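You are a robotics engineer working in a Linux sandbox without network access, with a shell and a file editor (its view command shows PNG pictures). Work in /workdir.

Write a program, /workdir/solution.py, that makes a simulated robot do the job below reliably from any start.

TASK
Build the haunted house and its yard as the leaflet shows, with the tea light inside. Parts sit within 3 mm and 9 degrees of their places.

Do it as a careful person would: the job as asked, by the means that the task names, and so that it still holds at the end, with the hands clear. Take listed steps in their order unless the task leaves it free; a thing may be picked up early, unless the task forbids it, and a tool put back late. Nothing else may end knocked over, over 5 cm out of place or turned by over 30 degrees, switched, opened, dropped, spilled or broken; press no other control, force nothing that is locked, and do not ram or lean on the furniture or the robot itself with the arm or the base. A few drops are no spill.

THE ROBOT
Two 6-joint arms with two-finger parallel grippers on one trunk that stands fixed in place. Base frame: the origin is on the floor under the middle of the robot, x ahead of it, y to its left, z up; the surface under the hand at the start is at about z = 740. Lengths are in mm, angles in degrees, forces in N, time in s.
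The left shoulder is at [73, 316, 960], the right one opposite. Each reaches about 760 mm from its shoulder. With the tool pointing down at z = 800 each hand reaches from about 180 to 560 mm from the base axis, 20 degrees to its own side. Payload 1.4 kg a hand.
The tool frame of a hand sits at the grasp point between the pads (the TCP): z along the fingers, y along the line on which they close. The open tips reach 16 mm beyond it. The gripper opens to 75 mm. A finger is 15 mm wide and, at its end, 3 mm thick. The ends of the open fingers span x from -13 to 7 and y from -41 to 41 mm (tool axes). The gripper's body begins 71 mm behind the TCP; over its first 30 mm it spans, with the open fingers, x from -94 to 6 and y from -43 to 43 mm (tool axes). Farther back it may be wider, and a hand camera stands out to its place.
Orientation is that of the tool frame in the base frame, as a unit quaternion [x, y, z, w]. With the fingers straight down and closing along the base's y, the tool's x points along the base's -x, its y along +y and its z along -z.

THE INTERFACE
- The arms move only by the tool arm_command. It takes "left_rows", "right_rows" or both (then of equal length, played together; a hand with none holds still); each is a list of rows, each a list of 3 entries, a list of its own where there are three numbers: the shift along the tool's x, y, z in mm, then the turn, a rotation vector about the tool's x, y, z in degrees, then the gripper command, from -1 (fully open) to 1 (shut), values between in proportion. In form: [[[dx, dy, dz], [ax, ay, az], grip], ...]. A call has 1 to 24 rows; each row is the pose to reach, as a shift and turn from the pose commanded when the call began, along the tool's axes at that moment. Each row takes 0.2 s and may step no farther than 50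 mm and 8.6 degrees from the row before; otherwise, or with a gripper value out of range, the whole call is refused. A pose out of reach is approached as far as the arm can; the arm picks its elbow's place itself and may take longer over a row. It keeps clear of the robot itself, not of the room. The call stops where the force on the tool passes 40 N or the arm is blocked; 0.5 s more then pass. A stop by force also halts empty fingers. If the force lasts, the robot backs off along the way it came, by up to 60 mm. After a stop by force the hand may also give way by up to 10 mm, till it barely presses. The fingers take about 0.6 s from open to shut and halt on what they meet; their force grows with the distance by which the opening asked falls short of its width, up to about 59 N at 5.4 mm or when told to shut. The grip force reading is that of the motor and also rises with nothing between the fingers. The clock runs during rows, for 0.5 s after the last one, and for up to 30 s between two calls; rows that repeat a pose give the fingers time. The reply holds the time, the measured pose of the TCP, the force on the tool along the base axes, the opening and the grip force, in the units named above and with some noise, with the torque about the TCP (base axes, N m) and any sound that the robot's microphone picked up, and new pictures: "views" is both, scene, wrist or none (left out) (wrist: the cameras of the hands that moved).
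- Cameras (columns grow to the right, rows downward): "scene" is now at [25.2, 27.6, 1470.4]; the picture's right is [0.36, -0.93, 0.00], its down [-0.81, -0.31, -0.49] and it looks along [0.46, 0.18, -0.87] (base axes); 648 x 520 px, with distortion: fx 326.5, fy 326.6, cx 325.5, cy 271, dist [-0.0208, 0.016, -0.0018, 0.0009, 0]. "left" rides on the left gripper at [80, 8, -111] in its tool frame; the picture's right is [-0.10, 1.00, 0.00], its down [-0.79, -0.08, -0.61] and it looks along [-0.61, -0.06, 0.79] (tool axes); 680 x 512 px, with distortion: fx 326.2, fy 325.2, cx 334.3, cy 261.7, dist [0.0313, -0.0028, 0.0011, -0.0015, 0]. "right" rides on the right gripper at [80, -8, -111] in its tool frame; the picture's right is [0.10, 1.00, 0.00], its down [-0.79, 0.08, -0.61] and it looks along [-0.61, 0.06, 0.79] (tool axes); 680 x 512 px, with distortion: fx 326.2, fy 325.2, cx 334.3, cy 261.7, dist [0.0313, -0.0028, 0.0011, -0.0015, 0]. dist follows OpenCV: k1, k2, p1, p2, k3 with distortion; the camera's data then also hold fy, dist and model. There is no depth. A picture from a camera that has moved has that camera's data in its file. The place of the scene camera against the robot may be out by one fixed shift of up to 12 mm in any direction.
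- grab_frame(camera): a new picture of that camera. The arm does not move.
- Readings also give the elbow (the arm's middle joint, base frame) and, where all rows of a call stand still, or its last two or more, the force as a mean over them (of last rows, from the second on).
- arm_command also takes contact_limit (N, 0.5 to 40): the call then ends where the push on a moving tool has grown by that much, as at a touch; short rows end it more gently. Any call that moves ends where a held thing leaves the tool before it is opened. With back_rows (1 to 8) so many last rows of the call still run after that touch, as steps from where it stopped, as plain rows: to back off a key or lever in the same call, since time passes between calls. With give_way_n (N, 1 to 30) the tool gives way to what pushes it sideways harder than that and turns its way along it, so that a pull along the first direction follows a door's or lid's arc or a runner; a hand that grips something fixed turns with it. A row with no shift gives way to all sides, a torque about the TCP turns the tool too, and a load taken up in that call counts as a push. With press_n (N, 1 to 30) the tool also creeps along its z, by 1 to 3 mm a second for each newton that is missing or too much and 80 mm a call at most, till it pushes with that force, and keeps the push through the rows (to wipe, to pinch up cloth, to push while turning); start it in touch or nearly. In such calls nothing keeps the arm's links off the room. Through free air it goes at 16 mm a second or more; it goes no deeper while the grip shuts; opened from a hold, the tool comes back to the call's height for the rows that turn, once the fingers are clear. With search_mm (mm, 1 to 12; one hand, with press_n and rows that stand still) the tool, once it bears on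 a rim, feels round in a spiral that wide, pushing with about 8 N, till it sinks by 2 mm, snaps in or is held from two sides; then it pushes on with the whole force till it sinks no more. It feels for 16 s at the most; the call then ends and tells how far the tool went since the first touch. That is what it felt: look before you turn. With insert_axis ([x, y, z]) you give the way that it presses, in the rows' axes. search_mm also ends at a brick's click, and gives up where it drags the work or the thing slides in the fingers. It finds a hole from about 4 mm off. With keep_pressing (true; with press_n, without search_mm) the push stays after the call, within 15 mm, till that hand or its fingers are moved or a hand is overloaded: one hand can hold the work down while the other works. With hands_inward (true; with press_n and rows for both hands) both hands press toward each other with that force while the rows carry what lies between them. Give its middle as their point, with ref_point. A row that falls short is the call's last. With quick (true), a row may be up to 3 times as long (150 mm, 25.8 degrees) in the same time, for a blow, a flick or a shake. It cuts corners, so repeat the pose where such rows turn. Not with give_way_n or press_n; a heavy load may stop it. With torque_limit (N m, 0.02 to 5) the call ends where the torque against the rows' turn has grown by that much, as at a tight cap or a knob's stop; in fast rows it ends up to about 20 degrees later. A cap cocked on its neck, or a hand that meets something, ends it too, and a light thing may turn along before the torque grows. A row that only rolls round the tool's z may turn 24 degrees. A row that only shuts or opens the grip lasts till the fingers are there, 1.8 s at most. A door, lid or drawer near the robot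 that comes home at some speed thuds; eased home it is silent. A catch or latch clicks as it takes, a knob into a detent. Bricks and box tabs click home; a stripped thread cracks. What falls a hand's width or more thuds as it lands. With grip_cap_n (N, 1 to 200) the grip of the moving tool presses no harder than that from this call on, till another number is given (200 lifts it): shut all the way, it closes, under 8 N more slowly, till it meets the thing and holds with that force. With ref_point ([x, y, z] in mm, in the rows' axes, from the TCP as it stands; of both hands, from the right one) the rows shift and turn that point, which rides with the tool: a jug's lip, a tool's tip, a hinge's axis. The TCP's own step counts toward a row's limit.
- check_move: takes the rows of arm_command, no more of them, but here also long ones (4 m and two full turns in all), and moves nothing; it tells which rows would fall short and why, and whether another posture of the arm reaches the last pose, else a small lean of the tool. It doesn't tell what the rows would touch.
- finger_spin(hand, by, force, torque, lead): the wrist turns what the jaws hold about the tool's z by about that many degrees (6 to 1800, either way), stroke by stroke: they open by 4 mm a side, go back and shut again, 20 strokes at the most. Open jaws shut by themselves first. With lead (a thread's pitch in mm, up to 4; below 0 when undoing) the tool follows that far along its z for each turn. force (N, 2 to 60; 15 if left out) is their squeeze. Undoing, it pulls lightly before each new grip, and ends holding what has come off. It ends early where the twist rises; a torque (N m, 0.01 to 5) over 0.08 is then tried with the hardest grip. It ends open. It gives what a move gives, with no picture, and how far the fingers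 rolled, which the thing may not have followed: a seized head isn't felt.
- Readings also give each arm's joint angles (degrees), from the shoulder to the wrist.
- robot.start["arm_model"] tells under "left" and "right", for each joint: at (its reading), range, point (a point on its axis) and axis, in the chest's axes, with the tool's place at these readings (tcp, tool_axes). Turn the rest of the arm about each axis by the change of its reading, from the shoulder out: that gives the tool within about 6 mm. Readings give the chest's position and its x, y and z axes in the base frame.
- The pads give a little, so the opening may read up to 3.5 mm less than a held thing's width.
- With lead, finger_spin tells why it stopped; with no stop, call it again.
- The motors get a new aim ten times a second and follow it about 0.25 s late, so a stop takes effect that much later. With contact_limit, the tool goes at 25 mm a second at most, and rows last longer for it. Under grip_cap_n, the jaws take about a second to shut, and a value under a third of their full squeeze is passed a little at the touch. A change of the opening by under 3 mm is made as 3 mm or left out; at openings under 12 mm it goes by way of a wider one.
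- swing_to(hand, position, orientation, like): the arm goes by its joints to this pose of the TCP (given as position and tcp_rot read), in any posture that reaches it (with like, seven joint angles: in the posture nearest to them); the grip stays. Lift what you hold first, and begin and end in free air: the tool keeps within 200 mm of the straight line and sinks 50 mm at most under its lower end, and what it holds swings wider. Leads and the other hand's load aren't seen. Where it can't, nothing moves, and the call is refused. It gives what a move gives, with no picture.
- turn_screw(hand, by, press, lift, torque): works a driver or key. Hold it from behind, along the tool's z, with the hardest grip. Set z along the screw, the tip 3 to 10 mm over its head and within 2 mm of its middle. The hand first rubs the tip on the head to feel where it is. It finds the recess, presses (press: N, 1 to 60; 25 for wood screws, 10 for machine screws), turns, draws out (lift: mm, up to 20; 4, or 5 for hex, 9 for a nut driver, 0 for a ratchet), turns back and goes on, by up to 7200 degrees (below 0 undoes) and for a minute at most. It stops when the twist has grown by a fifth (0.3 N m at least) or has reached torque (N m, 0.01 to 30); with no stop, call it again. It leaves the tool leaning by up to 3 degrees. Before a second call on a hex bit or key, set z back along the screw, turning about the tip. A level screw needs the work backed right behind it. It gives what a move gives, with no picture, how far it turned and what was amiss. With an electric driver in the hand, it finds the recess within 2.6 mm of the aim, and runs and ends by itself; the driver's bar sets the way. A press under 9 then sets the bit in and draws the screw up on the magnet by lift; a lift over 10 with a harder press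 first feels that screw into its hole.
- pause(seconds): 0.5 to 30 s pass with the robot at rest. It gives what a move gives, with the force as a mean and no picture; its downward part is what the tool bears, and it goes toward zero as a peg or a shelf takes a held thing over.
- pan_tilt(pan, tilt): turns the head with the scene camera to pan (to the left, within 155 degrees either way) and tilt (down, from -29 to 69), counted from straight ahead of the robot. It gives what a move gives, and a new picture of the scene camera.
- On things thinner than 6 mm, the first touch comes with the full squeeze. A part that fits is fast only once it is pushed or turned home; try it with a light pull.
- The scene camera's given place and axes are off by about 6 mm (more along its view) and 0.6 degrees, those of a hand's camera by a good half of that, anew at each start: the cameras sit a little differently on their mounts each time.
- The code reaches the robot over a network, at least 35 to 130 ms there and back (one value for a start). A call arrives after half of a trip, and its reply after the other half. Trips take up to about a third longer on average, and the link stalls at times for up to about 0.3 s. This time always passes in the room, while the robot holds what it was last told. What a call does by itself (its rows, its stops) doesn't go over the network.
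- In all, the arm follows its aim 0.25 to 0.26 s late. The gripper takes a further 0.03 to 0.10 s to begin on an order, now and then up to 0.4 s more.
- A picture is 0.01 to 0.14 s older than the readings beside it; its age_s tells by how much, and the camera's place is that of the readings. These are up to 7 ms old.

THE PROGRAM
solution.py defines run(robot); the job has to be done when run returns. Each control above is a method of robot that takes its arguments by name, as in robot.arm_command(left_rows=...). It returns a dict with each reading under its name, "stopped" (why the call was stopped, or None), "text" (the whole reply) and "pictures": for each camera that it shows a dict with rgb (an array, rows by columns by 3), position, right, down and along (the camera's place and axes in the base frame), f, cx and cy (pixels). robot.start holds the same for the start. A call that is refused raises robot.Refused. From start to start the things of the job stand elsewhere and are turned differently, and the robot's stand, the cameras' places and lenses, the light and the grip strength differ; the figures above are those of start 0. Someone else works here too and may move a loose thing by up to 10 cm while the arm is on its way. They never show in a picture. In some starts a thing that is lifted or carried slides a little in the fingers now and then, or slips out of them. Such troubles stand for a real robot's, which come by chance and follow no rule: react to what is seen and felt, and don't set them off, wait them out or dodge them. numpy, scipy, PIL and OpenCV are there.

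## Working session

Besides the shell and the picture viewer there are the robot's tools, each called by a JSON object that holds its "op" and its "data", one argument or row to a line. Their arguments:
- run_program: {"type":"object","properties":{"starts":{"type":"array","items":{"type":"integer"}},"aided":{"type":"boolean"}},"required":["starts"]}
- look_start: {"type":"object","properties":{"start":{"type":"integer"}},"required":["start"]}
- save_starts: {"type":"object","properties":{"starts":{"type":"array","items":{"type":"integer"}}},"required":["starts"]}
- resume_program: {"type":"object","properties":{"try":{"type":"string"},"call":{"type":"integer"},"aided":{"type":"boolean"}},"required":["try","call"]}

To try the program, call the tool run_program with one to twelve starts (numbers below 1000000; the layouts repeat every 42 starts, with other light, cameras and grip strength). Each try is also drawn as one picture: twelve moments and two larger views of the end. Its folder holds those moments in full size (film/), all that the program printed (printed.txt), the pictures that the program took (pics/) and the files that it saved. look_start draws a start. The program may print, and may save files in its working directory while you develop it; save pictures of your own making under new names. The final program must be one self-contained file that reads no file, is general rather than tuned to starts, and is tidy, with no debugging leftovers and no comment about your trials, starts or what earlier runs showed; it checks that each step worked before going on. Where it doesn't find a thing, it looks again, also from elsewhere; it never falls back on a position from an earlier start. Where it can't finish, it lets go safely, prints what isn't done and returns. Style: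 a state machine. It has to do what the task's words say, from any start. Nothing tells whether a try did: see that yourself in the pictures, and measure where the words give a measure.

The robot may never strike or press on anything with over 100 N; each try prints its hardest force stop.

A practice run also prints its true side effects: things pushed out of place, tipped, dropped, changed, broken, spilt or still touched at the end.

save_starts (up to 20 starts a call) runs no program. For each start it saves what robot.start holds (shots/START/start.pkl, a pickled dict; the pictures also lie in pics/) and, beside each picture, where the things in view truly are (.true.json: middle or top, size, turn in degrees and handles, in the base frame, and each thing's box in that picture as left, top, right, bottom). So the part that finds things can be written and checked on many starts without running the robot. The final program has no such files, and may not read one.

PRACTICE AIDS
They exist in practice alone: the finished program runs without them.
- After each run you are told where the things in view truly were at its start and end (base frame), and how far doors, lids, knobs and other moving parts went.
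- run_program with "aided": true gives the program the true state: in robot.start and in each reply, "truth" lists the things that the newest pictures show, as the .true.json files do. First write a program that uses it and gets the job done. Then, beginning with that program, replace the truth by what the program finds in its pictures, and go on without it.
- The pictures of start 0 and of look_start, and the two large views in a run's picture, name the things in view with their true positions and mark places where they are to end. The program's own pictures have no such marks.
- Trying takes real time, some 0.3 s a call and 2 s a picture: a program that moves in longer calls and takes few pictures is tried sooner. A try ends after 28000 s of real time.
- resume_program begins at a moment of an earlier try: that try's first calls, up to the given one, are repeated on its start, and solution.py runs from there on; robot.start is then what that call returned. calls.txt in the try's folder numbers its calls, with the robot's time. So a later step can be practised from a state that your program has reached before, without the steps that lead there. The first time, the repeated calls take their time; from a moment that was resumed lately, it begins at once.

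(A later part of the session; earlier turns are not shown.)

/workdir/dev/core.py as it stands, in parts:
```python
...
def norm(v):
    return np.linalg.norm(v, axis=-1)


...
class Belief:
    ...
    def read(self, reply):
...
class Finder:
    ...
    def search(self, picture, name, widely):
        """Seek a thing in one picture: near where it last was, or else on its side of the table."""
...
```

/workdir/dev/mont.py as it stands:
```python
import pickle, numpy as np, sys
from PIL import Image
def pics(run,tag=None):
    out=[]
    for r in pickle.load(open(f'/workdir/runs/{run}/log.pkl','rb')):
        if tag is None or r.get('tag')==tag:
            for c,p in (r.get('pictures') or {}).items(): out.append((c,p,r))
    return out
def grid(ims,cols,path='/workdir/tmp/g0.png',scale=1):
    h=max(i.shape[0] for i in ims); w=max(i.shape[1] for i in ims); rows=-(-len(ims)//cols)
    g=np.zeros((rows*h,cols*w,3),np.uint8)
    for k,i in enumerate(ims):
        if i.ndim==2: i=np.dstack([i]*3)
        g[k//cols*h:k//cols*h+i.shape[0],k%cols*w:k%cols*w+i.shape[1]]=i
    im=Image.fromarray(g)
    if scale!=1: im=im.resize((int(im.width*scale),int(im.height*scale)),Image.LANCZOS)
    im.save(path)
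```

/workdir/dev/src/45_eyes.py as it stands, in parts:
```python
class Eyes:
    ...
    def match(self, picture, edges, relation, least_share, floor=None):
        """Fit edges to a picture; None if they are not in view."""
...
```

View /workdir/runs/036_start480/film.png

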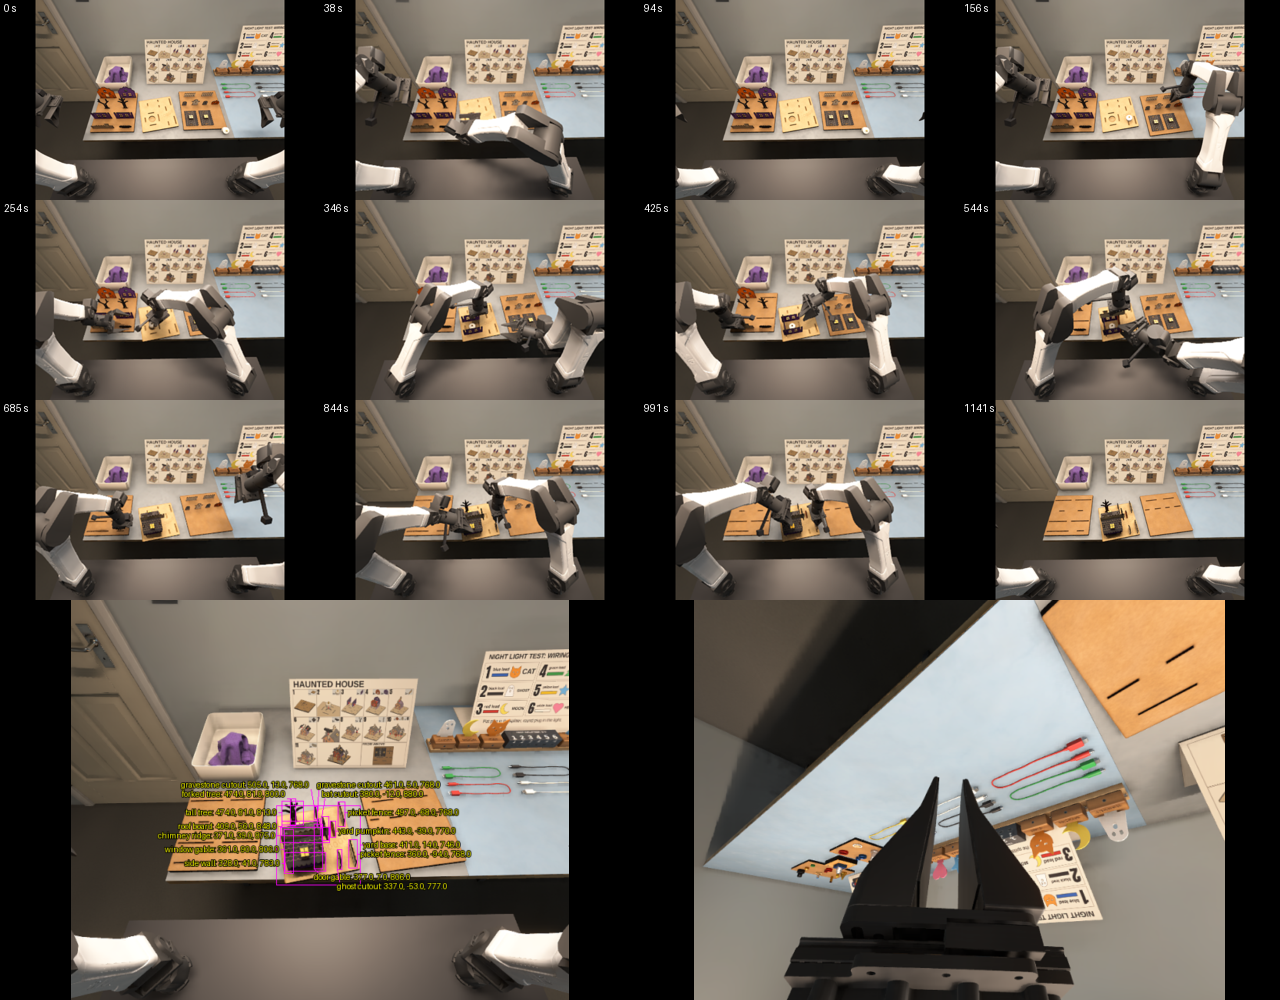

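```bash
cd /workdir/dev; ./lg 036_start460 26 66 -mflF | cut -c1-200; python3 show.py 036_start460 36:tea 37:tea 43:tea 44:tea 51:tea 52:tea
```

```text
46#26 r right rack: ok sh 0.84 am 245 su 6 d [-0.6 -0.9 0.6 -0.3 -0.0 0.1]
46#26 r tea light: ok sh 0.96 am 78 su 0 d [-2.3 1.0 -0.5 -1.8 0.3 -0.0]
46#26 r tea light: ok sh 0.96 am 76 su 1 d [-0.0 0.1 0.1 -1.7 0.3 -0.0]
46#26 ARRANGE tea light cpu 11
46#26 PLAN tea light cpu 15
46#26 hop tea light right grasp 23 cost 3.5 to place
46#26 PICK tea light cpu 17
55#27 r travel<gox11 lag [1.3 -0.6 0.2] w 55.0 F [2.4 -1.2 -1.3]
55#28 r right rack: ok sh 0.87 am 184 su 8 d [0.8 -0.3 1.4 0.2 -0.2 0.1]
55#28 r tea light: ok sh 1.00 am 52 su 6 d [-0.3 1.5 0.7 0.4 0.1 -0.0]
58#29 r slide<take_holdx6 lag [-0.1 1.8 -1.0] w 55.0 F [0.7 -0.7 1.2]
58#30 r right rack: ok sh 0.86 am 164 su 3 d [-0.3 -0.8 -0.0 -0.1 -0.1 0.1]
58#30 r tea light: ok sh 1.00 am 66 su 1 d [-0.1 0.3 -0.0 0.3 -0.1 -0.0]
59#31 r slide<settlex2 lag [1.2 0.2 1.8] w 55.0 F [-2.7 1.4 0.0]
61#32 r jaws<take_holdx2 lag [0.3 -0.2 1.1] w 36.2 F [-1.0 0.4 -0.3]
62#33 r slide<risex4 lag [0.6 -0.3 2.1] w 36.2 F [0.9 -0.4 -2.6]
62#33 drawn tea light True
62#33 CARRY tea light cpu 17
68#34 r travel<gox21 lag [-0.1 -0.7 -2.4] w 36.2 F [-3.3 -1.5 0.7]
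68#34 FIT tea light cpu 18
70#35 l travel<post_watcherx9 lag [-0.8 0.0 -0.9] w 74.9 F [1.1 1.0 1.5]
70#36 l base: ok sh 0.87 am 374 su 2 d [-0.3 0.1 -0.8 0.0 0.2 0.2]
70#36 l tea light: ok sh 0.72 am 28 su 9 d [-2.0 -2.6 -18.1 -6.6 3.9 -0.0]
70#37 r base: ok sh 0.90 am 497 su 16 d [-1.0 2.2 2.5 0.0 0.2 -0.5]
70#37 r tea light: ok sh 0.56 am 28 su 2 d [-0.0 -0.1 0.3 -1.0 0.6 0.0]
73#38 r slide<hoverx5 lag [1.3 0.1 2.9] w 36.2 F [-5.9 -1.0 0.4] state [0.0 3.8 15.1 8.8 0.1 0.6] edge [0.2 -4.0 4.2]
74#39 r slide<settlex2 lag [2.4 0.5 3.7] w 36.2 F [11.8 5.0 -3.4] state [-1.3 2.0 13.9 8.9 0.2 -0.1] edge [-1.3 -2.2 2.9]
75#40 r slide<settlex2 lag [2.4 0.8 0.5] w 36.2 F [-4.8 -1.6 0.7] state [-3.8 2.0 11.5 9.0 0.5 0.1] edge [-3.8 -2.3 0.5]
76#41 r slide<settlex2 lag [0.5 0.4 -1.0] w 36.2 F [-12.3 -4.7 2.8] state [-1.6 1.9 13.0 9.0 0.5 -0.0] edge [-1.6 -2.1 2.0]
77#42 r slide<landx3 lag [-0.3 1.7 -0.5] w 36.2 F [-9.8 -3.3 1.4] state [-2.7 2.0 4.4 9.0 0.4 0.0] edge [-2.7 -2.3 -6.6]
77#44 l base: ok sh 0.88 am 352 su 1 d [0.1 0.2 -0.1 0.1 0.0 0.0]
77#44 r base: ok sh 0.92 am 527 su 3 d [0.7 0.7 0.1 -0.2 0.0 -0.1]
77#44 l tea light: NO sh 0.49 am 15 su 0 d [0.1 -0.2 -0.0 -0.1 -0.5 -0.1]
77#44 r tea light: ok sh 0.53 am 21 su 0 d [0.0 0.1 0.0 -0.1 0.0 -0.0]
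77#44 GLANCE land tea light aim [0.0 -2.0] read [-2.7 -2.4 -6.6] seen [-2.6 -3.5 -6.6] state [-2.7 3.3 4.3 8.9 0.4 0.1]
79#45 r slide<hoverx2 lag [1.8 0.3 3.3] w 36.2 F [-4.1 -0.6 -1.1] state [1.1 2.0 16.1 9.0 0.1 0.1] edge [1.2 -2.2 5.2]
80#46 r slide<settlex2 lag [-0.4 -1.0 -4.1] w 36.2 F [-0.5 0.0 -0.2] state [0.6 0.8 13.9 9.0 0.0 0.1] edge [0.6 -1.1 2.9]
82#47 r slide<landx4 lag [-0.3 -0.2 -0.5] w 36.2 F [-4.0 -1.7 0.6] state [-0.1 0.3 4.0 9.0 0.3 -0.3] edge [-0.2 -0.5 -6.9]
82#49 l base: ok sh 0.87 am 363 su 1 d [-0.0 0.4 -0.0 0.0 0.0 -0.1]
82#49 r base: ok sh 0.91 am 517 su 2 d [0.3 0.7 0.3 -0.1 0.1 -0.1]
82#49 l tea light: NO sh 0.49 am 15 su 1 d [-0.3 -0.2 -0.3 -0.2 -0.1 0.1]
82#49 r tea light: ok sh 0.58 am 23 su 0 d [-0.1 0.0 -0.0 -0.0 0.1 0.0]
82#49 GLANCE land tea light aim [1.2 -1.0] read [-0.4 -0.9 -6.9] seen [-0.7 -1.7 -7.2] state [-0.7 1.5 3.7 8.8 0.5 -0.0]
86#50 r follow<rightx12 lag [-4.4 -3.7 -13.1] w 36.2 F [11.3 3.9 0.5] state [-3.9 -3.4 -2.8 0.5 0.7 -0.1] edge [-4.0 3.4 -11.0]
86#52 l base: ok sh 0.88 am 365 su 1 d [-0.0 -0.7 -0.0 0.0 0.0 0.0]
86#52 r base: ok sh 0.93 am 505 su 1 d [-0.5 -0.3 0.0 -0.2 0.1 0.0]
86#52 l tea light: NO sh 0.48 am 11 su 0 d [-0.1 -0.2 -0.3 -0.2 -0.1 0.0]
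86#52 r tea light: ok sh 0.53 am 20 su 0 d [0.0 0.1 0.0 0.0 0.0 0.0]
86#52 GLANCE press_home tea light aim [1.2 -1.0] read [-3.5 4.0 -11.0] seen [-3.6 4.6 -10.9] state [-3.5 -4.6 -2.8 0.2 0.7 -0.1]
86#52 INSERT tea light right recess manner -1 FAIL 15s
87#53 r slide<back_outx2 lag [-0.6 4.3 1.8] w 36.2 F [8.3 2.7 -1.7] state [-1.6 -3.1 -1.9 0.2 0.1 -0.4] edge [-1.7 3.1 -9.9]
89#54 r slide<risex5 lag [1.0 0.9 3.7] w 36.2 F [4.8 1.6 -1.3] state [-1.5 -2.6 22.0 0.2 0.0 -0.3] edge [-1.6 2.6 13.9]
89#54 drawn tea light True
90#55 r slide<back_outx4 lag [-0.1 -0.4 -1.9] w 36.2 F [-1.2 -0.9 -2.3] state [0.7 1.9 23.2 8.7 -0.1 0.3] edge [0.8 -2.1 12.3]
90#56 l base: ok sh 0.89 am 386 su 0 d [-0.4 0.2 -0.0 0.0 0.0 0.1]
90#56 l tea light: NO sh 0.29 am 15 su 0 d [0.1 0.2 -0.4 -0.3 0.1 0.0]
90#57 r base: ok sh 0.92 am 490 su 4 d [-0.7 0.0 0.9 -0.1 0.2 -0.0]
90#57 r tea light: ok sh 0.59 am 27 su 0 d [-0.1 -0.1 -0.1 -0.5 0.3 0.0]
92#58 r slide<hoverx2 lag [1.2 1.2 0.2] w 36.2 F [-6.7 -2.3 1.0] state [-0.4 -0.1 12.1 8.8 0.4 -0.1] edge [-0.4 -0.1 1.2]
93#59 r slide<settlex2 lag [2.3 -0.2 5.7] w 36.2 F [6.9 3.7 -0.5] state [2.4 0.6 13.9 8.9 -0.3 0.0] edge [2.4 -0.8 3.0]
95#60 r slide<landx4 lag [-1.5 -0.0 -2.5] w 36.2 F [1.4 0.7 -0.2] state [0.8 0.9 6.1 8.9 -0.2 0.1] edge [0.8 -1.2 -4.8]
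95#62 l base: ok sh 0.89 am 369 su 0 d [-0.1 0.2 -0.0 0.0 0.0 0.0]
95#62 r base: ok sh 0.93 am 506 su 1 d [0.4 0.4 -0.3 -0.1 0.0 -0.0]
95#62 l tea light: ok sh 0.60 am 28 su 1 d [-0.4 -0.2 -0.4 -0.0 0.3 0.1]
95#62 r tea light: ok sh 0.62 am 27 su 1 d [0.2 0.2 0.1 -0.0 0.0 -0.1]
95#62 GLANCE land tea light aim [1.2 -1.0] read [0.7 -1.2 -4.8] seen [0.5 -1.8 -4.7] state [0.4 1.6 6.1 8.7 0.1 0.2]
99#63 r follow<rightx12 lag [-5.3 -2.3 -12.5] w 36.2 F [5.1 1.4 1.9] state [-4.7 -5.1 -3.3 0.2 1.3 -0.3] edge [-4.8 5.1 -11.3]
99#65 l base: ok sh 0.89 am 369 su 0 d [0.1 -0.0 -0.0 0.0 0.0 0.0]
99#65 r base: ok sh 0.92 am 512 su 0 d [-0.2 -0.6 -0.3 -0.2 -0.0 -0.1]
99#65 l tea light: ok sh 0.53 am 13 su 0 d [0.0 -0.1 -0.3 -0.1 -0.3 -0.0]
99#65 r tea light: ok sh 0.52 am 20 su 0 d [0.1 0.1 0.1 -0.0 -0.1 -0.0]
99#65 GLANCE press_home tea light aim [1.2 -1.0] read [-4.7 5.1 -11.3] seen [-4.3 5.6 -11.1] state [-4.2 -5.6 -3.1 -0.0 0.8 -0.3]
99#65 INSERT tea light right recess manner -1 FAIL 8s
100#66 r slide<back_outx2 lag [0.8 2.4 5.4] w 36.2 F [6.1 1.8 -2.3] state [-1.4 -0.3 -5.5 0.2 0.2 -0.3] edge [-1.4 0.3 -13.6]
```

View /workdir/tmp/g0.png

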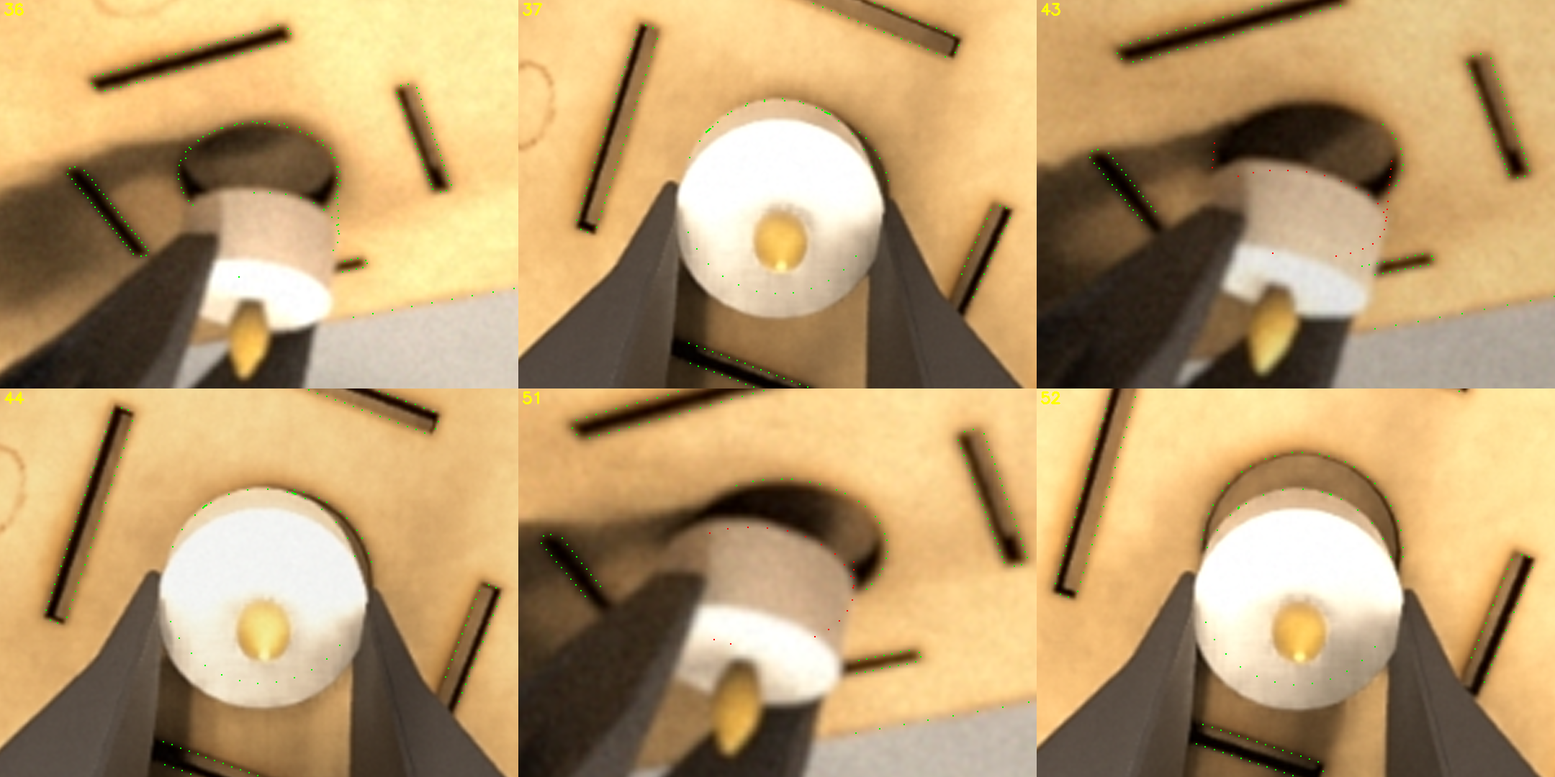

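```bash
cd /workdir/dev; cat > jumps.py <<'EOF'
import re,glob,sys,numpy as np
for run in sorted(sum((glob.glob(f'/workdir/runs/{p}') for p in sys.argv[1:]),[])):
    try: L=open(run+'/log.txt').read().split('\n')
    except FileNotFoundError: continue
    state=None
    for i,l in enumerate(L):
        m=re.match(r' *([\d.]+) #(\d+) ([A-Z]+) (.*) cpu',l)
        if m: state=m.group(3)
        m=re.match(r' *([\d.]+) #(\d+) +([lr]) (.*): ok sh (\S+) am (\S+) su (\S+) d \[(.*)\]',l)
        if m and state=='FIT' and m.group(4) not in('base','left rack','right rack','fingers'):
            d=np.array(m.group(8).split(),float)
            if np.linalg.norm(d[:3])>4.5 or np.linalg.norm(d[3:])>8:
                prev=re.search(r'sh (\S+) am (\S+) su (\S+)',L[i-2]); 
                nxt=[re.search(r'([lr]) .*: (ok|NO) sh (\S+)',x) for x in L[i+1:i+60] if f' {m.group(4)}: ok' in x or f' {m.group(4)}: NO' in x][:3]
                ins=next((x for x in L[i:] if 'INSERT' in x),'').split('INSERT')[-1]
                print(run[-12:],'#'+m.group(2),m.group(3),m.group(4),'sh',prev and prev.group(1),'->',m.group(5),'am',m.group(6),'su',m.group(7),d,[x.group(1)+x.group(3) for x in nxt],ins.split()[-2:], ins.split()[-6] if ins else '')
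EOF
python3 jumps.py '02[4-9]_*' '03*'
```

```text
024_start186 #162 r left wall sh 0.90 -> 0.91 am 200 su 2 [-1.6 -0.3 -7.4 -0.1  1.3 -0.1] ['l0.79', 'r0.89', 'l0.78'] ['FAIL', '14s'] left
024_start186 #270 r right wall sh 0.92 -> 0.90 am 156 su 23 [-2.1  1.2 -6.   0.2  0.8 -0.1] ['l0.79', 'r0.86', 'l0.72'] ['FAIL', '13s'] left
024_start186 #478 r door gable sh 0.80 -> 0.80 am 230 su 2 [-0.7  0.5 -6.7  0.  -1.   0.2] ['l0.70', 'r0.81', 'l0.54'] ['OK', '23s'] left
024_start191 #367 r door gable sh 0.15 -> 0.96 am 241 su 20 [11.6  1.9  1.8  0.3 -5.8  0.2] ['l0.87', 'r0.96', 'l0.86'] [] 
024_start194 #64 r left wall sh 0.92 -> 0.90 am 247 su 10 [ 3.9  0.1 -2.9 -0.  -3.7  0.1] ['l0.75', 'r0.92', 'l0.69'] ['OK', '12s'] left
024_start194 #144 l window gable sh 0.57 -> 0.57 am 118 su 34 [ 1.1 -3.9 -3.1 -0.7 -0.2  0. ] ['r0.70', 'l0.58', 'r0.79'] ['FAIL', '44s'] right
024_start194 #175 l left wall sh 0.44 -> 0.54 am 140 su 27 [ 0.1 -6.6  0.3 -0.4 -0.1  0. ] ['r0.08', 'l0.11'] [] 
024_start194 #252 l window gable sh 0.15 -> 0.88 am 235 su 18 [-5.1  0.4 -4.5 -0.1  1.6  0.2] ['r0.81', 'l0.68', 'r0.83'] [] 
024_start194 #314 l window gable sh 0.72 -> 0.72 am 284 su 25 [-2.4 -0.8 -6.3 -0.3  0.9  0. ] ['r0.81', 'l0.88', 'r0.81'] [] 
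024_start196 #221 r door gable sh 0.82 -> 0.78 am 260 su 7 [ 4.6  0.4 -2.6  0.1 -2.6 -0.1] ['l0.81', 'r0.74', 'l0.82'] ['OK', '17s'] left
024_start198 #954 l left fence sh 0.90 -> 0.94 am 98 su 16 [-4.1 -1.7  0.9 -0.1  0.1  0.1] ['r0.62', 'l0.91', 'r0.71'] ['FAIL', '18s'] right
025_start228 #131 r window gable sh 0.83 -> 0.81 am 241 su 1 [-4.9 -0.2 -6.5 -0.1  3.1  0.1] ['l0.62', 'r0.82', 'l0.65'] ['OK', '19s'] left
025_start228 #163 r door gable sh 0.89 -> 0.88 am 280 su 16 [ 2.4  0.4 -5.2  0.1 -1.2  0.1] ['l0.77', 'r0.66', 'l0.67'] ['FAIL', '66s'] left
025_start228 #212 r door gable sh 0.82 -> 0.80 am 152 su 2 [ 0.9 -0.5 -6.7 -0.1 -0.4 -0. ] ['l0.74', 'r0.88', 'l0.75'] ['OK', '3s'] left
025_start239 #151 r window gable sh 0.76 -> 0.93 am 236 su 18 [ 9.8 -1.1 -1.2 -0.1 -2.4 -0. ] ['l0.88', 'r0.96', 'l0.75'] ['OK', '12s'] left
025_start242 #340 l forked tree sh 0.81 -> 0.85 am 58 su 14 [-1.6 -1.6 -4.9 -0.3  0.9  0. ] ['r0.77', 'l0.89', 'r0.68'] ['OK', '13s'] right
026_start297 #165 r right wall sh 0.79 -> 0.79 am 227 su 5 [-2.  -1.5 -7.7 -0.1  0.1 -0.3] ['l0.70', 'r0.77', 'l0.66'] ['OK', '12s'] left
026_start299 #237 r left roof board sh 0.52 -> 0.52 am 53 su 21 [ 1.6  4.9 -3.5 -0.1 -0.2 -0.2] ['l0.30', 'r0.86', 'l0.40'] ['OK', '4s'] left
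026_start305 #283 l right roof board sh 0.38 -> 0.77 am 74 su 6 [  8.5  -0.4   0.2  -0.1 -21.4  -0. ] ['r0.26', 'l0.73', 'r0.44'] ['FAIL', '14s'] right
026_start305 #288 l right roof board sh 0.44 -> 0.73 am 93 su 4 [-3.6  0.4 -0.9  0.8 12.6 -0.9] ['r0.44', 'l0.68', 'r0.45'] ['FAIL', '14s'] right
026_start305 #291 l right roof board sh 0.30 -> 0.68 am 88 su 4 [-2.9  0.1 -0.7  0.8 12.4 -0.8] ['r0.45', 'l0.69', 'r0.44'] ['FAIL', '14s'] right
026_start305 #294 l right roof board sh 0.43 -> 0.69 am 89 su 3 [-2.4  0.  -0.5  0.7 12.  -0.7] ['r0.44', 'l0.63', 'r0.20'] ['FAIL', '14s'] right
026_start305 #297 l right roof board sh 0.63 -> 0.63 am 77 su 19 [ 3.3 -0.5 -3.2  0.   4.6 -0.2] ['r0.20', 'l0.66', 'r0.24'] ['FAIL', '14s'] right
026_start305 #305 l right roof board sh 0.65 -> 0.75 am 98 su 2 [-6.7  0.4  1.8  0.6  8.2 -0.6] ['r0.48', 'l0.67', 'r0.17'] ['FAIL', '14s'] right
026_start305 #332 l right roof board sh 0.58 -> 0.71 am 97 su 3 [-6.   0.8  1.5  0.5  4.9 -0.8] ['r0.54', 'l0.69', 'r0.52'] ['FAIL', '13s'] right
026_start305 #335 l right roof board sh 0.57 -> 0.69 am 96 su 3 [-6.2  0.8  1.6  0.6  5.1 -0.9] ['r0.52', 'l0.68', 'r0.55'] ['FAIL', '13s'] right
026_start305 #338 l right roof board sh 0.54 -> 0.68 am 95 su 3 [-7.4  0.8  0.9  0.6  5.  -0.9] ['r0.55', 'l0.41', 'r0.38'] ['FAIL', '13s'] right
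026_start305 #352 r right roof board sh 0.68 -> 0.52 am 153 su 46 [-5.5  0.4 -0.9  0.3  0.9  0.7] ['l0.83', 'l0.83', 'l0.80'] ['OK', '4s'] right
026_start308 #958 r tall tree sh 0.79 -> 0.80 am 132 su 19 [ 1.1  0.5 -5.8  0.1 -0.4  0. ] ['l0.90', 'r0.83', 'l0.79'] ['OK', '15s'] left
026_start308 #1075 l pumpkin sh 0.64 -> 0.69 am 34 su 3 [ 3.4 -0.4 -9.5 -0.1 -4.5  0. ] ['r0.72', 'l0.69', 'r0.87'] ['OK', '11s'] right
026_start308 #1107 l left roof board sh 0.84 -> 0.84 am 92 su 28 [-1.9 -1.7 -6.  -0.3  3.4  0.2] ['r0.75', 'l0.86', 'r0.83'] ['OK', '4s'] right
026_start316 #114 r left wall sh 0.91 -> 0.80 am 214 su 16 [ 0.6 -0.5 -5.2 -0.2 -1.4 -0. ] ['l0.69', 'r0.81', 'l0.66'] ['OK', '10s'] left
026_start316 #227 r ridge sh 0.79 -> 0.84 am 192 su 13 [ 1.9  0.4 -4.7  0.  -2.3 -0.1] ['l0.85', 'r0.91', 'l0.78'] ['OK', '8s'] left
026_start319 #35 l right roof board sh 0.56 -> 0.70 am 67 su 12 [  0.3  -1.3 -19.   -0.1  -8.5   0.2] ['r0.75', 'l0.88', 'r0.76'] ['OK', '4s'] right
026_start319 #36 r right roof board sh 0.28 -> 0.75 am 109 su 12 [ 2.   0.1 18.5  0.2  9.1  0.2] ['l0.88', 'r0.76', 'r0.81'] ['OK', '4s'] right
026_start322 #177 r door gable sh 0.78 -> 0.82 am 273 su 21 [-1.7  0.2 -5.9  0.1  0.6 -0.2] ['l0.85', 'r0.83', 'l0.77'] ['OK', '17s'] left
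026_start322 #211 r ridge sh 0.83 -> 0.93 am 255 su 14 [-2.2  0.8 -4.6  0.1  2.9 -0. ] ['l0.85', 'r0.96', 'l0.76'] ['OK', '7s'] left
026_start322 #420 r tall tree sh 0.76 -> 0.77 am 115 su 11 [ 1.9 -0.3 -4.3 -0.  -0.7 -0.1] ['l0.89', 'r0.66', 'l0.55'] ['OK', '12s'] left
030_start336 #101 r right wall sh 0.88 -> 0.80 am 201 su 24 [ 0.9 -0.6 -5.7 -0.1 -2.9 -0.1] ['l0.71', 'r0.82', 'l0.54'] ['OK', '11s'] left
030_start336 #134 r window gable sh 0.95 -> 0.89 am 226 su 11 [-3.8 -0.2 -3.6  0.1  1.3 -0.3] ['l0.91', 'r0.81', 'l0.93'] ['OK', '17s'] left
030_start352 #151 r window gable sh 0.73 -> 0.73 am 296 su 15 [ 4.8 -1.9 -0.4 -0.4  0.  -0.5] ['l0.86', 'r0.73', 'l0.88'] ['OK', '20s'] left
030_start367 #280 l left roof board sh 0.56 -> 0.78 am 79 su 33 [ 0.3 -2.1 -5.5 -5.7  0.7 -0.4] ['r0.26', 'l0.80', 'r0.57'] ['FAIL', '11s'] right
030_start367 #615 r ghost sh 0.64 -> 0.64 am 54 su 29 [ 2.5  1.5 -6.5  0.2 -2.6  0. ] ['l0.81', 'r0.74', 'l0.85'] ['OK', '12s'] left
030_start372 #101 r left wall sh 0.85 -> 0.88 am 211 su 3 [ 2.6 -1.1 -7.5 -0.1 -1.6 -0.2] ['l0.66', 'r0.89', 'l0.60'] ['OK', '14s'] left
030_start372 #160 r window gable sh 0.91 -> 0.88 am 270 su 6 [-4.  -1.2 -2.4 -0.2  1.2 -0.2] ['l0.79', 'r0.81', 'l0.83'] ['OK', '31s'] left
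030_start373 #107 r right wall sh 0.86 -> 0.87 am 197 su 2 [ 4.1 -0.5 -7.2 -0.  -5.7 -0.1] ['l0.56', 'r0.85', 'l0.55'] ['OK', '11s'] left
030_start373 #291 r bat sh 0.31 -> 0.91 am 71 su 0 [-3.3  0.2 -3.5  0.   3.7  0. ] ['l0.84', 'r0.85', 'l0.84'] ['OK', '12s'] left
030_start373 #487 l ghost sh 0.94 -> 0.92 am 60 su 13 [-1.8 -0.2 -4.8  0.1  0.7  0.1] ['r0.79', 'l0.92', 'r0.75'] ['OK', '10s'] right
031_start423 #52 l tea light sh 0.51 -> 0.70 am 29 su 2 [-3.4  2.  -2.   5.3  8.2  0. ] ['r0.46'] ['OK', '4s'] right
031_start429 #625 l left fence sh 0.80 -> 0.90 am 76 su 19 [-5.2 -0.7 -1.3  0.1 -0.1  0.4] ['r0.74', 'l0.88', 'r0.57'] ['OK', '13s'] right
035_start437 #67 r left wall sh 0.83 -> 0.83 am 191 su 4 [ 0.9  0.9 -6.3 -0.2  1.9 -0.1] ['l0.92', 'r0.82', 'l0.93'] ['OK', '14s'] left
035_start439 #160 l window gable sh 0.85 -> 0.78 am 203 su 6 [-2.9  0.4  3.5  0.2  0.5  0.1] ['r0.89', 'l0.75', 'r0.93'] ['OK', '13s'] right
035_start441 #74 r left wall sh 0.77 -> 0.80 am 178 su 2 [-2.7 -1.5 -3.6 -1.1  3.4  0. ] ['l0.89', 'r0.80', 'l0.88'] ['FAIL', '10s'] left
035_start446 #64 r left wall sh 0.93 -> 0.77 am 158 su 18 [ 1.1 -0.  -6.  -0.1 -0.8  0. ] ['l0.89', 'r0.75', 'l0.89'] ['OK', '16s'] left
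035_start449 #738 l left roof board sh 0.52 -> 0.69 am 95 su 5 [-3.7 -0.7 -0.4 -0.2 17.6 -0.1] ['r0.75', 'l0.72', 'r0.77'] ['FAIL', '12s'] right
035_start449 #739 r left roof board sh 0.39 -> 0.75 am 221 su 4 [  5.   -0.    1.8  -0.  -17.6   0.1] ['l0.72', 'r0.77', 'l0.71'] ['FAIL', '12s'] right
036_start460 #36 l tea light sh 0.57 -> 0.72 am 28 su 9 [ -2.   -2.6 -18.1  -6.6   3.9  -0. ] ['r0.56', 'l0.49', 'r0.53'] ['FAIL', '15s'] right
036_start460 #94 r tea light sh 0.94 -> 0.79 am 34 su 24 [-2.1 -3.5  5.  -1.2  0.7  0. ] ['l0.08', 'r0.86', 'l0.06'] ['FAIL', '7s'] right
036_start460 #105 l tea light sh 0.57 -> 0.81 am 39 su 3 [ 2.6  3.7  8.7  9.2 -5.3 -0. ] ['r0.83', 'l0.81', 'r0.92'] ['OK', '8s'] right
```

```bash
cd /workdir/dev; ./lg 036_start480 176 262 -mflF | cut -c1-200
```

```text
349#176 r base: ok sh 0.82 am 463 su 0 d [0.0 -0.0 0.0 0.0 -0.0 -0.0]
349#176 r right wall: ok sh 0.75 am 150 su 0 d [0.1 -0.6 -0.1 -1.1 -0.1 -0.1]
349#176 offset right wall [0.3 1.1]
349#176 r right wall: ok sh 0.73 am 145 su 1 d [0.0 -0.1 -0.1 -0.5 0.0 -0.0]
349#176 EXAMINE window gable cpu 126
349#177 strayed [] of ['left roof board', 'right roof board']
349#177 PLAN window gable cpu 126
349#177 hop window gable left grasp 40 cost 2.2 to place
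349#177 PICK window gable cpu 127
353#178 l travel<gox13 lag [-39.9 4.2 -10.0] w 21.2 F [-7.0 0.6 -2.5]
353#179 l fingers: NO sh 0.45 am 41 su 0 d [0.0 -0.0 -0.0 -0.0 0.0 -0.0]
353#179 l left rack: NO sh 0.08 am 48 su 1 d [0.3 -1.3 0.1 -0.2 -0.0 0.0]
353#179 PRINT pick: the left rack is not where it was
353#179 RECOVER window gable cpu 127
353#179 SURVEY window gable cpu 127
359#180 l travel<parkx20 lag [-4.1 0.1 -0.7] w 21.2 F [0.6 0.3 0.4]
363#181 r travel<parkx17 lag [-2.8 1.7 4.9] w 47.2 F [-0.2 1.8 -1.1]
363#182 s base: ok sh 0.78 am 304 su 2 d [0.1 0.6 -0.2 -0.0 -0.0 0.0]
363#182 s right rack: ok sh 0.90 am 347 su 0 d [-0.1 0.2 0.1 0.0 -0.0 0.0]
363#182 s left rack: ok sh 0.86 am 479 su 2 d [-7.8 7.6 0.0 0.0 0.0 -0.0]
363#182 CALIBRATE window gable cpu 128
363#182 EXAMINE window gable cpu 128
363#183 strayed [] of ['left roof board', 'right roof board']
363#183 PLAN window gable cpu 128
363#183 hop window gable left grasp 42 cost 3.2 to place
363#183 PICK window gable cpu 129
370#184 l travel<gox24 lag [-1.1 -1.5 -5.6] w 21.2 F [-9.7 1.7 -1.8]
370#185 l left rack: ok sh 0.52 am 333 su 14 d [1.4 3.8 -1.2 0.4 -0.1 0.2]
370#185 l window gable: ok sh 0.90 am 157 su 15 d [0.4 0.4 0.4 1.8 -0.0 -0.3]
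373#186 l slide<take_holdx7 lag [-5.4 -1.1 -9.8] w 21.2 F [1.8 -0.8 1.9]
373#187 l left rack: ok sh 0.65 am 460 su 58 d [-2.9 1.1 2.7 -1.3 0.2 0.2]
373#187 l window gable: ok sh 0.60 am 203 su 6 d [0.2 -0.2 -0.4 -0.4 0.0 0.1]
374#188 l slide<settlex2 lag [0.9 1.1 0.4] w 21.2 F [-13.5 3.2 -0.5]
375#189 l slide<settlex2 lag [2.3 -0.2 3.8] w 21.2 F [5.5 -0.8 -2.9]
377#190 l jaws<take_holdx2 lag [5.7 -0.5 4.1] w 3.2 F [-4.7 1.4 0.5]
378#191 l slide<risex5 lag [-1.6 0.6 -2.6] w 3.2 F [-7.9 0.2 -0.5]
378#191 drawn window gable True
378#191 CARRY window gable cpu 131
383#192 l travel<gox22 lag [1.1 0.1 4.3] w 3.2 F [3.4 -1.3 0.3]
383#192 FIT window gable cpu 131
388#193 r travel<post_watcherx16 lag [0.1 0.7 1.1] w 47.2 F [-1.7 -0.4 0.8]
388#194 r base: ok sh 0.86 am 638 su 6 d [1.8 -1.6 -0.6 -0.1 0.0 -0.1]
388#194 r left wall: ok sh 0.80 am 218 su 0 d [0.1 0.0 -0.1 0.1 0.0 0.0]
388#194 r right wall: ok sh 0.86 am 115 su 1 d [0.1 -0.2 -0.1 -0.2 0.0 -0.1]
388#194 r window gable: ok sh 0.86 am 257 su 4 d [1.3 -1.0 1.4 -0.2 0.5 0.0]
388#195 l base: ok sh 0.84 am 713 su 2 d [-0.4 -0.4 0.3 -0.1 -0.1 0.1]
388#195 l left wall: ok sh 0.69 am 164 su 1 d [-0.1 0.1 0.0 -0.1 -0.0 0.1]
388#195 l right wall: ok sh 0.77 am 138 su 1 d [-0.0 -0.1 0.2 -0.0 -0.0 0.0]
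388#195 l window gable: ok sh 0.76 am 163 su 1 d [0.0 0.2 -0.0 0.1 -0.0 -0.1]
389#196 l slide<hoverx2 lag [-0.2 -0.3 2.3] w 3.2 F [3.4 -1.2 0.5] state [-0.3 -0.0 73.3 0.0 0.2 0.3]
390#197 l slide<lowerx3 lag [-1.1 0.1 -2.5] w 3.2 F [-3.6 1.9 0.8] state [-0.5 0.4 63.3 0.2 0.2 -0.1]
392#198 l slide<lowerx3 lag [-0.3 -0.6 -1.9] w 3.2 F [1.8 -1.3 2.3] state [-1.4 0.7 52.9 0.2 0.3 0.2]
393#199 l slide<lowerx3 lag [0.5 0.6 -2.5] w 3.2 F [0.6 0.2 0.3] state [-0.8 1.3 42.9 0.1 -0.0 -0.0]
394#200 l slide<lowerx3 lag [-0.9 -0.6 -1.4] w 3.2 F [-0.6 0.0 0.7] state [-1.1 0.3 31.9 -0.0 0.3 0.3]
395#201 l slide<lowerx3 lag [-0.7 0.7 -1.5] w 3.2 F [1.3 0.0 0.2] state [-0.4 0.9 21.0 0.2 0.2 -0.3]
396#202 l slide<lowerx3 lag [-0.9 -0.0 -2.0] w 3.2 F [0.1 0.1 1.1] state [-0.6 0.6 10.7 0.1 0.2 0.1]
398#203 l slide<lowerx3 lag [0.0 0.7 -2.9] w 3.2 F [-2.9 1.3 1.5] state [-1.2 1.0 1.2 0.1 0.2 0.0]
398#205 r base: ok sh 0.79 am 520 su 0 d [-0.0 -0.1 -0.0 0.0 -0.0 -0.1]
398#205 l base: ok sh 0.83 am 621 su 4 d [-1.9 0.9 -0.3 0.1 0.1 0.1]
398#205 r window gable: ok sh 0.76 am 103 su 1 d [-0.1 0.6 0.3 0.3 0.0 0.2]
398#205 l window gable: ok sh 0.69 am 105 su 1 d [-0.2 -0.2 -0.1 -0.2 0.0 -0.2]
398#205 GLANCE press_home window gable aim [0.0 -0.0] read [-1.3 1.0 -68.8] seen [0.5 0.4 -68.5] state [0.5 0.4 1.5 0.1 0.1 0.1]
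398#205 INSERT window gable left lap manner 0 OK 10s
398#205 RELEASE window gable cpu 132
399#206 l relax<let_gox2 lag [-0.1 0.0 -0.2] w 3.2 F [1.0 -0.5 0.1]
400#207 l jaws<let_gox2 lag [-0.0 0.0 -0.1] w 13.2 F [1.0 -0.4 0.3]
403#208 l slide<withdrawx11 lag [-0.6 -0.9 4.4] w 13.2 F [-0.6 0.6 -1.1]
403#208 CHECK window gable cpu 133
403#209 r base: ok sh 0.81 am 501 su 0 d [0.0 0.0 -0.0 0.0 -0.0 0.0]
403#209 r window gable: ok sh 0.81 am 182 su 0 d [0.1 0.3 0.3 -0.0 0.1 0.4]
403#209 offset window gable [0.5 0.5]
403#209 r window gable: ok sh 0.82 am 183 su 1 d [0.2 0.2 0.2 -0.1 0.1 0.1]
403#209 EXAMINE door gable cpu 133
403#210 strayed [] of ['left roof board', 'right roof board']
403#210 PLAN door gable cpu 133
403#210 ARRANGE door gable cpu 147
422#211 l travel<gox16 lag [0.9 -1.3 -0.9] w 21.2 F [0.9 0.0 1.2]
422#212 l fingers: NO sh 0.42 am 38 su 0 d [0.0 0.0 -0.0 -0.0 -0.0 0.0]
422#212 l left rack: ok sh 0.84 am 487 su 2 d [1.5 -8.3 0.2 0.0 0.0 -0.1]
422#212 l ridge: ok sh 0.81 am 129 su 0 d [-0.4 0.0 -0.0 0.1 -0.1 0.0]
425#213 l slide<take_holdx7 lag [-2.3 -0.9 1.6] w 21.2 F [0.4 1.3 1.3]
425#214 l fingers: NO sh 0.37 am 34 su 0 d [0.0 -0.0 0.0 -0.0 0.0 0.0]
425#214 l left rack: ok sh 0.80 am 302 su 4 d [1.0 -0.3 0.4 0.1 0.1 -0.2]
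425#214 l ridge: ok sh 0.84 am 218 su 1 d [-0.2 -0.0 -0.1 -0.1 0.0 -0.0]
426#215 l slide<settlex2 lag [0.2 -1.5 4.4] w 21.2 F [0.1 0.2 -2.8]
427#216 l slide<settlex2 lag [0.7 -0.6 3.3] w 21.2 F [3.9 1.7 -2.9]
428#217 l jaws<take_holdx2 lag [0.5 -0.9 3.5] w 3.2 F [0.6 0.6 -0.7]
430#218 l drag<arrangex5 lag [-11.1 9.4 -2.9] w 3.2 F [5.0 -1.2 0.1]
431#219 l relax<let_gox2 lag [-0.6 1.5 -0.4] w 3.2 F [-1.9 -0.6 -0.4]
432#220 l jaws<let_gox2 lag [-0.1 1.2 -0.4] w 13.2 F [-1.0 -0.9 0.9]
435#221 l slide<withdrawx9 lag [2.1 0.8 2.1] w 13.2 F [0.7 0.8 -1.9]
435#222 l fingers: NO sh 0.46 am 41 su 0 d [0.0 0.0 -0.0 -0.0 0.0 0.0]
435#222 l left rack: ok sh 0.82 am 471 su 3 d [2.5 0.2 0.5 0.0 0.1 -0.8]
435#222 l ridge: ok sh 0.84 am 164 su 1 d [0.0 0.0 0.0 0.0 -0.0 0.2]
435#222 EXAMINE door gable cpu 149
435#223 strayed [] of ['left roof board', 'right roof board']
435#223 PLAN door gable cpu 150
435#223 hop door gable left grasp 44 cost 0.4 to place
435#223 PICK door gable cpu 150
444#225 l travel<gox30 lag [-22.8 -2.8 0.6] w 21.2 F [-5.3 0.2 -4.6]
444#226 l left rack: ok sh 0.77 am 582 su 12 d [-3.0 4.3 1.8 -0.1 -0.0 -0.0]
444#226 l door gable: ok sh 0.85 am 179 su 1 d [0.5 0.1 0.2 0.1 0.1 -0.0]
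446#227 l slide<take_holdx7 lag [-17.9 -3.3 -52.3] w 21.0 F [0.2 -0.5 13.6]
446#228 l left rack: ok sh 0.54 am 380 su 15 d [-1.9 -1.7 -0.9 -0.2 0.2 0.1]
446#228 l door gable: NO sh 0.13 am 26 su 5 d [0.2 1.0 0.1 0.1 -0.0 -0.1]
449#229 l slide<settlex6 lag [-20.4 -1.3 -60.6] w 21.0 F [-6.2 -2.5 13.2]
451#230 l slide<settlex5 lag [-21.6 -1.6 -60.5] w 21.0 F [-8.0 -2.1 12.0]
453#231 l slide<settlex5 lag [-20.8 -1.7 -60.5] w 21.0 F [-2.5 -1.6 14.8]
454#232 l slide<settlex5 lag [-20.9 -1.7 -60.7] w 21.0 F [1.9 -2.2 14.4]
456#233 l slide<take_holdx7 lag [-22.5 -5.2 -5.0] w 21.2 F [-11.4 -0.3 -4.4]
456#233 PRINT pick: the hand is held up at the door gable
456#233 RECOVER door gable cpu 152
456#233 CALIBRATE door gable cpu 152
456#233 EXAMINE door gable cpu 152
456#234 strayed [] of ['left roof board', 'right roof board']
456#234 PLAN door gable cpu 152
456#234 hop door gable left grasp 14 cost 1.5 to place
456#234 PICK door gable cpu 153
459#235 l travel<gox3 lag [-5.0 -1.1 -5.2] w 21.2 F [2.4 0.3 1.9]
459#236 l left rack: ok sh 0.66 am 543 su 4 d [1.0 -1.1 -0.3 -0.1 -0.1 0.1]
459#236 l door gable: NO sh 0.35 am 83 su 1 d [-0.1 -0.2 -0.1 -0.1 -0.0 -0.1]
462#237 l slide<take_holdx8 lag [0.9 -0.3 -39.3] w 20.8 F [3.2 -0.5 14.0]
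462#238 l left rack: ok sh 0.54 am 427 su 8 d [-0.9 -0.0 -0.8 0.1 0.1 0.2]
462#238 l door gable: ok sh 0.57 am 147 su 36 d [-0.4 -2.5 -0.4 -0.2 0.1 0.2]
464#239 l slide<settlex4 lag [-0.5 -0.8 -39.6] w 20.8 F [-0.5 -1.0 12.4]
465#240 l slide<settlex4 lag [-0.3 -0.5 -39.8] w 20.8 F [2.5 -1.9 11.3]
466#241 l slide<settlex4 lag [0.4 -0.3 -39.1] w 20.8 F [-10.1 -1.3 8.8]
468#242 l slide<settlex4 lag [0.0 -0.8 -39.4] w 20.8 F [-8.6 -3.2 9.4]
469#243 l slide<take_holdx5 lag [0.7 -0.8 -3.0] w 21.2 F [-9.6 -0.4 -2.5]
469#243 PRINT pick: the hand is held up at the door gable
469#243 RECOVER door gable cpu 154
469#243 CALIBRATE door gable cpu 154
469#243 EXAMINE door gable cpu 154
469#244 strayed [] of ['left roof board', 'right roof board']
469#244 PLAN door gable cpu 154
469#244 hop door gable left grasp 42 cost 1.7 to place
469#244 PICK door gable cpu 155
472#245 l travel<gox4 lag [-3.3 -0.8 -3.0] w 21.2 F [-4.9 -0.3 -1.2]
472#246 l left rack: ok sh 0.67 am 515 su 4 d [0.8 0.9 0.4 0.2 -0.1 -0.2]
472#246 l door gable: NO sh 0.30 am 50 su 1 d [-0.2 0.2 -0.0 0.0 0.0 0.1]
474#247 l slide<take_holdx7 lag [-0.5 -2.0 -1.5] w 21.2 F [-1.5 -0.4 0.2]
474#248 l left rack: ok sh 0.58 am 420 su 4 d [0.9 -0.4 -0.1 0.0 -0.1 0.0]
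474#248 l door gable: NO sh 0.43 am 90 su 11 d [-0.3 -1.2 0.2 -0.1 0.1 0.2]
476#249 l slide<settlex2 lag [1.2 -2.2 3.8] w 21.2 F [6.3 1.8 1.2]
477#250 l slide<settlex2 lag [1.2 -2.1 1.9] w 21.2 F [-2.8 0.0 0.4]
478#251 l jaws<take_holdx2 lag [0.8 -1.6 0.3] w 3.2 F [-2.7 -0.2 -0.9]
480#252 l slide<risex5 lag [0.1 -1.1 4.9] w 3.2 F [-2.4 -0.4 -0.9]
480#252 drawn door gable True
480#252 CARRY door gable cpu 156
483#253 r travel<parkx13 lag [-3.8 -3.5 -0.2] w 47.2 F [1.8 0.2 -0.1]
490#255 l travel<gox26 lag [-0.1 -2.2 -2.3] w 3.2 F [1.1 0.1 1.0]
490#255 FIT door gable cpu 157
493#256 r travel<post_watcherx12 lag [-2.2 0.3 -1.5] w 47.2 F [0.7 -0.7 1.4]
493#257 r base: ok sh 0.80 am 536 su 2 d [-1.9 -0.1 -0.8 -0.1 0.1 -0.1]
493#257 r left wall: ok sh 0.80 am 119 su 0 d [0.1 0.1 -0.1 0.0 -0.0 -0.1]
493#257 r right wall: ok sh 0.93 am 146 su 1 d [-0.2 -0.0 0.1 0.1 -0.1 0.0]
493#257 r door gable: ok sh 0.92 am 326 su 2 d [-1.3 -0.1 1.3 -0.0 0.3 -0.3]
493#258 l base: ok sh 0.82 am 710 su 1 d [0.4 -0.1 0.2 -0.0 -0.1 0.2]
493#258 l left wall: ok sh 0.65 am 117 su 0 d [-0.0 0.1 0.0 0.0 0.0 0.0]
493#258 l right wall: ok sh 0.62 am 59 su 2 d [-0.0 0.0 0.2 0.1 0.0 -0.0]
493#258 l door gable: ok sh 0.84 am 211 su 0 d [0.1 0.1 -0.0 0.1 -0.1 0.0]
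495#259 l slide<hoverx2 lag [-0.0 -0.1 -1.9] w 3.2 F [0.1 2.0 0.5] state [-0.8 0.3 72.0 0.2 0.2 0.4]
496#260 l slide<lowerx3 lag [-1.3 0.2 -1.1] w 3.2 F [5.7 -6.1 1.2] state [-0.7 -0.1 60.1 0.2 0.3 -0.1]
497#261 l slide<lowerx3 lag [-0.1 -0.5 1.9] w 3.2 F [1.2 -2.2 1.5] state [0.0 0.5 48.7 0.1 0.1 0.2]
498#262 l slide<lowerx3 lag [0.0 0.1 -1.7] w 3.2 F [1.5 -1.2 0.4] state [-0.5 1.6 37.5 0.3 0.1 -0.2]
```

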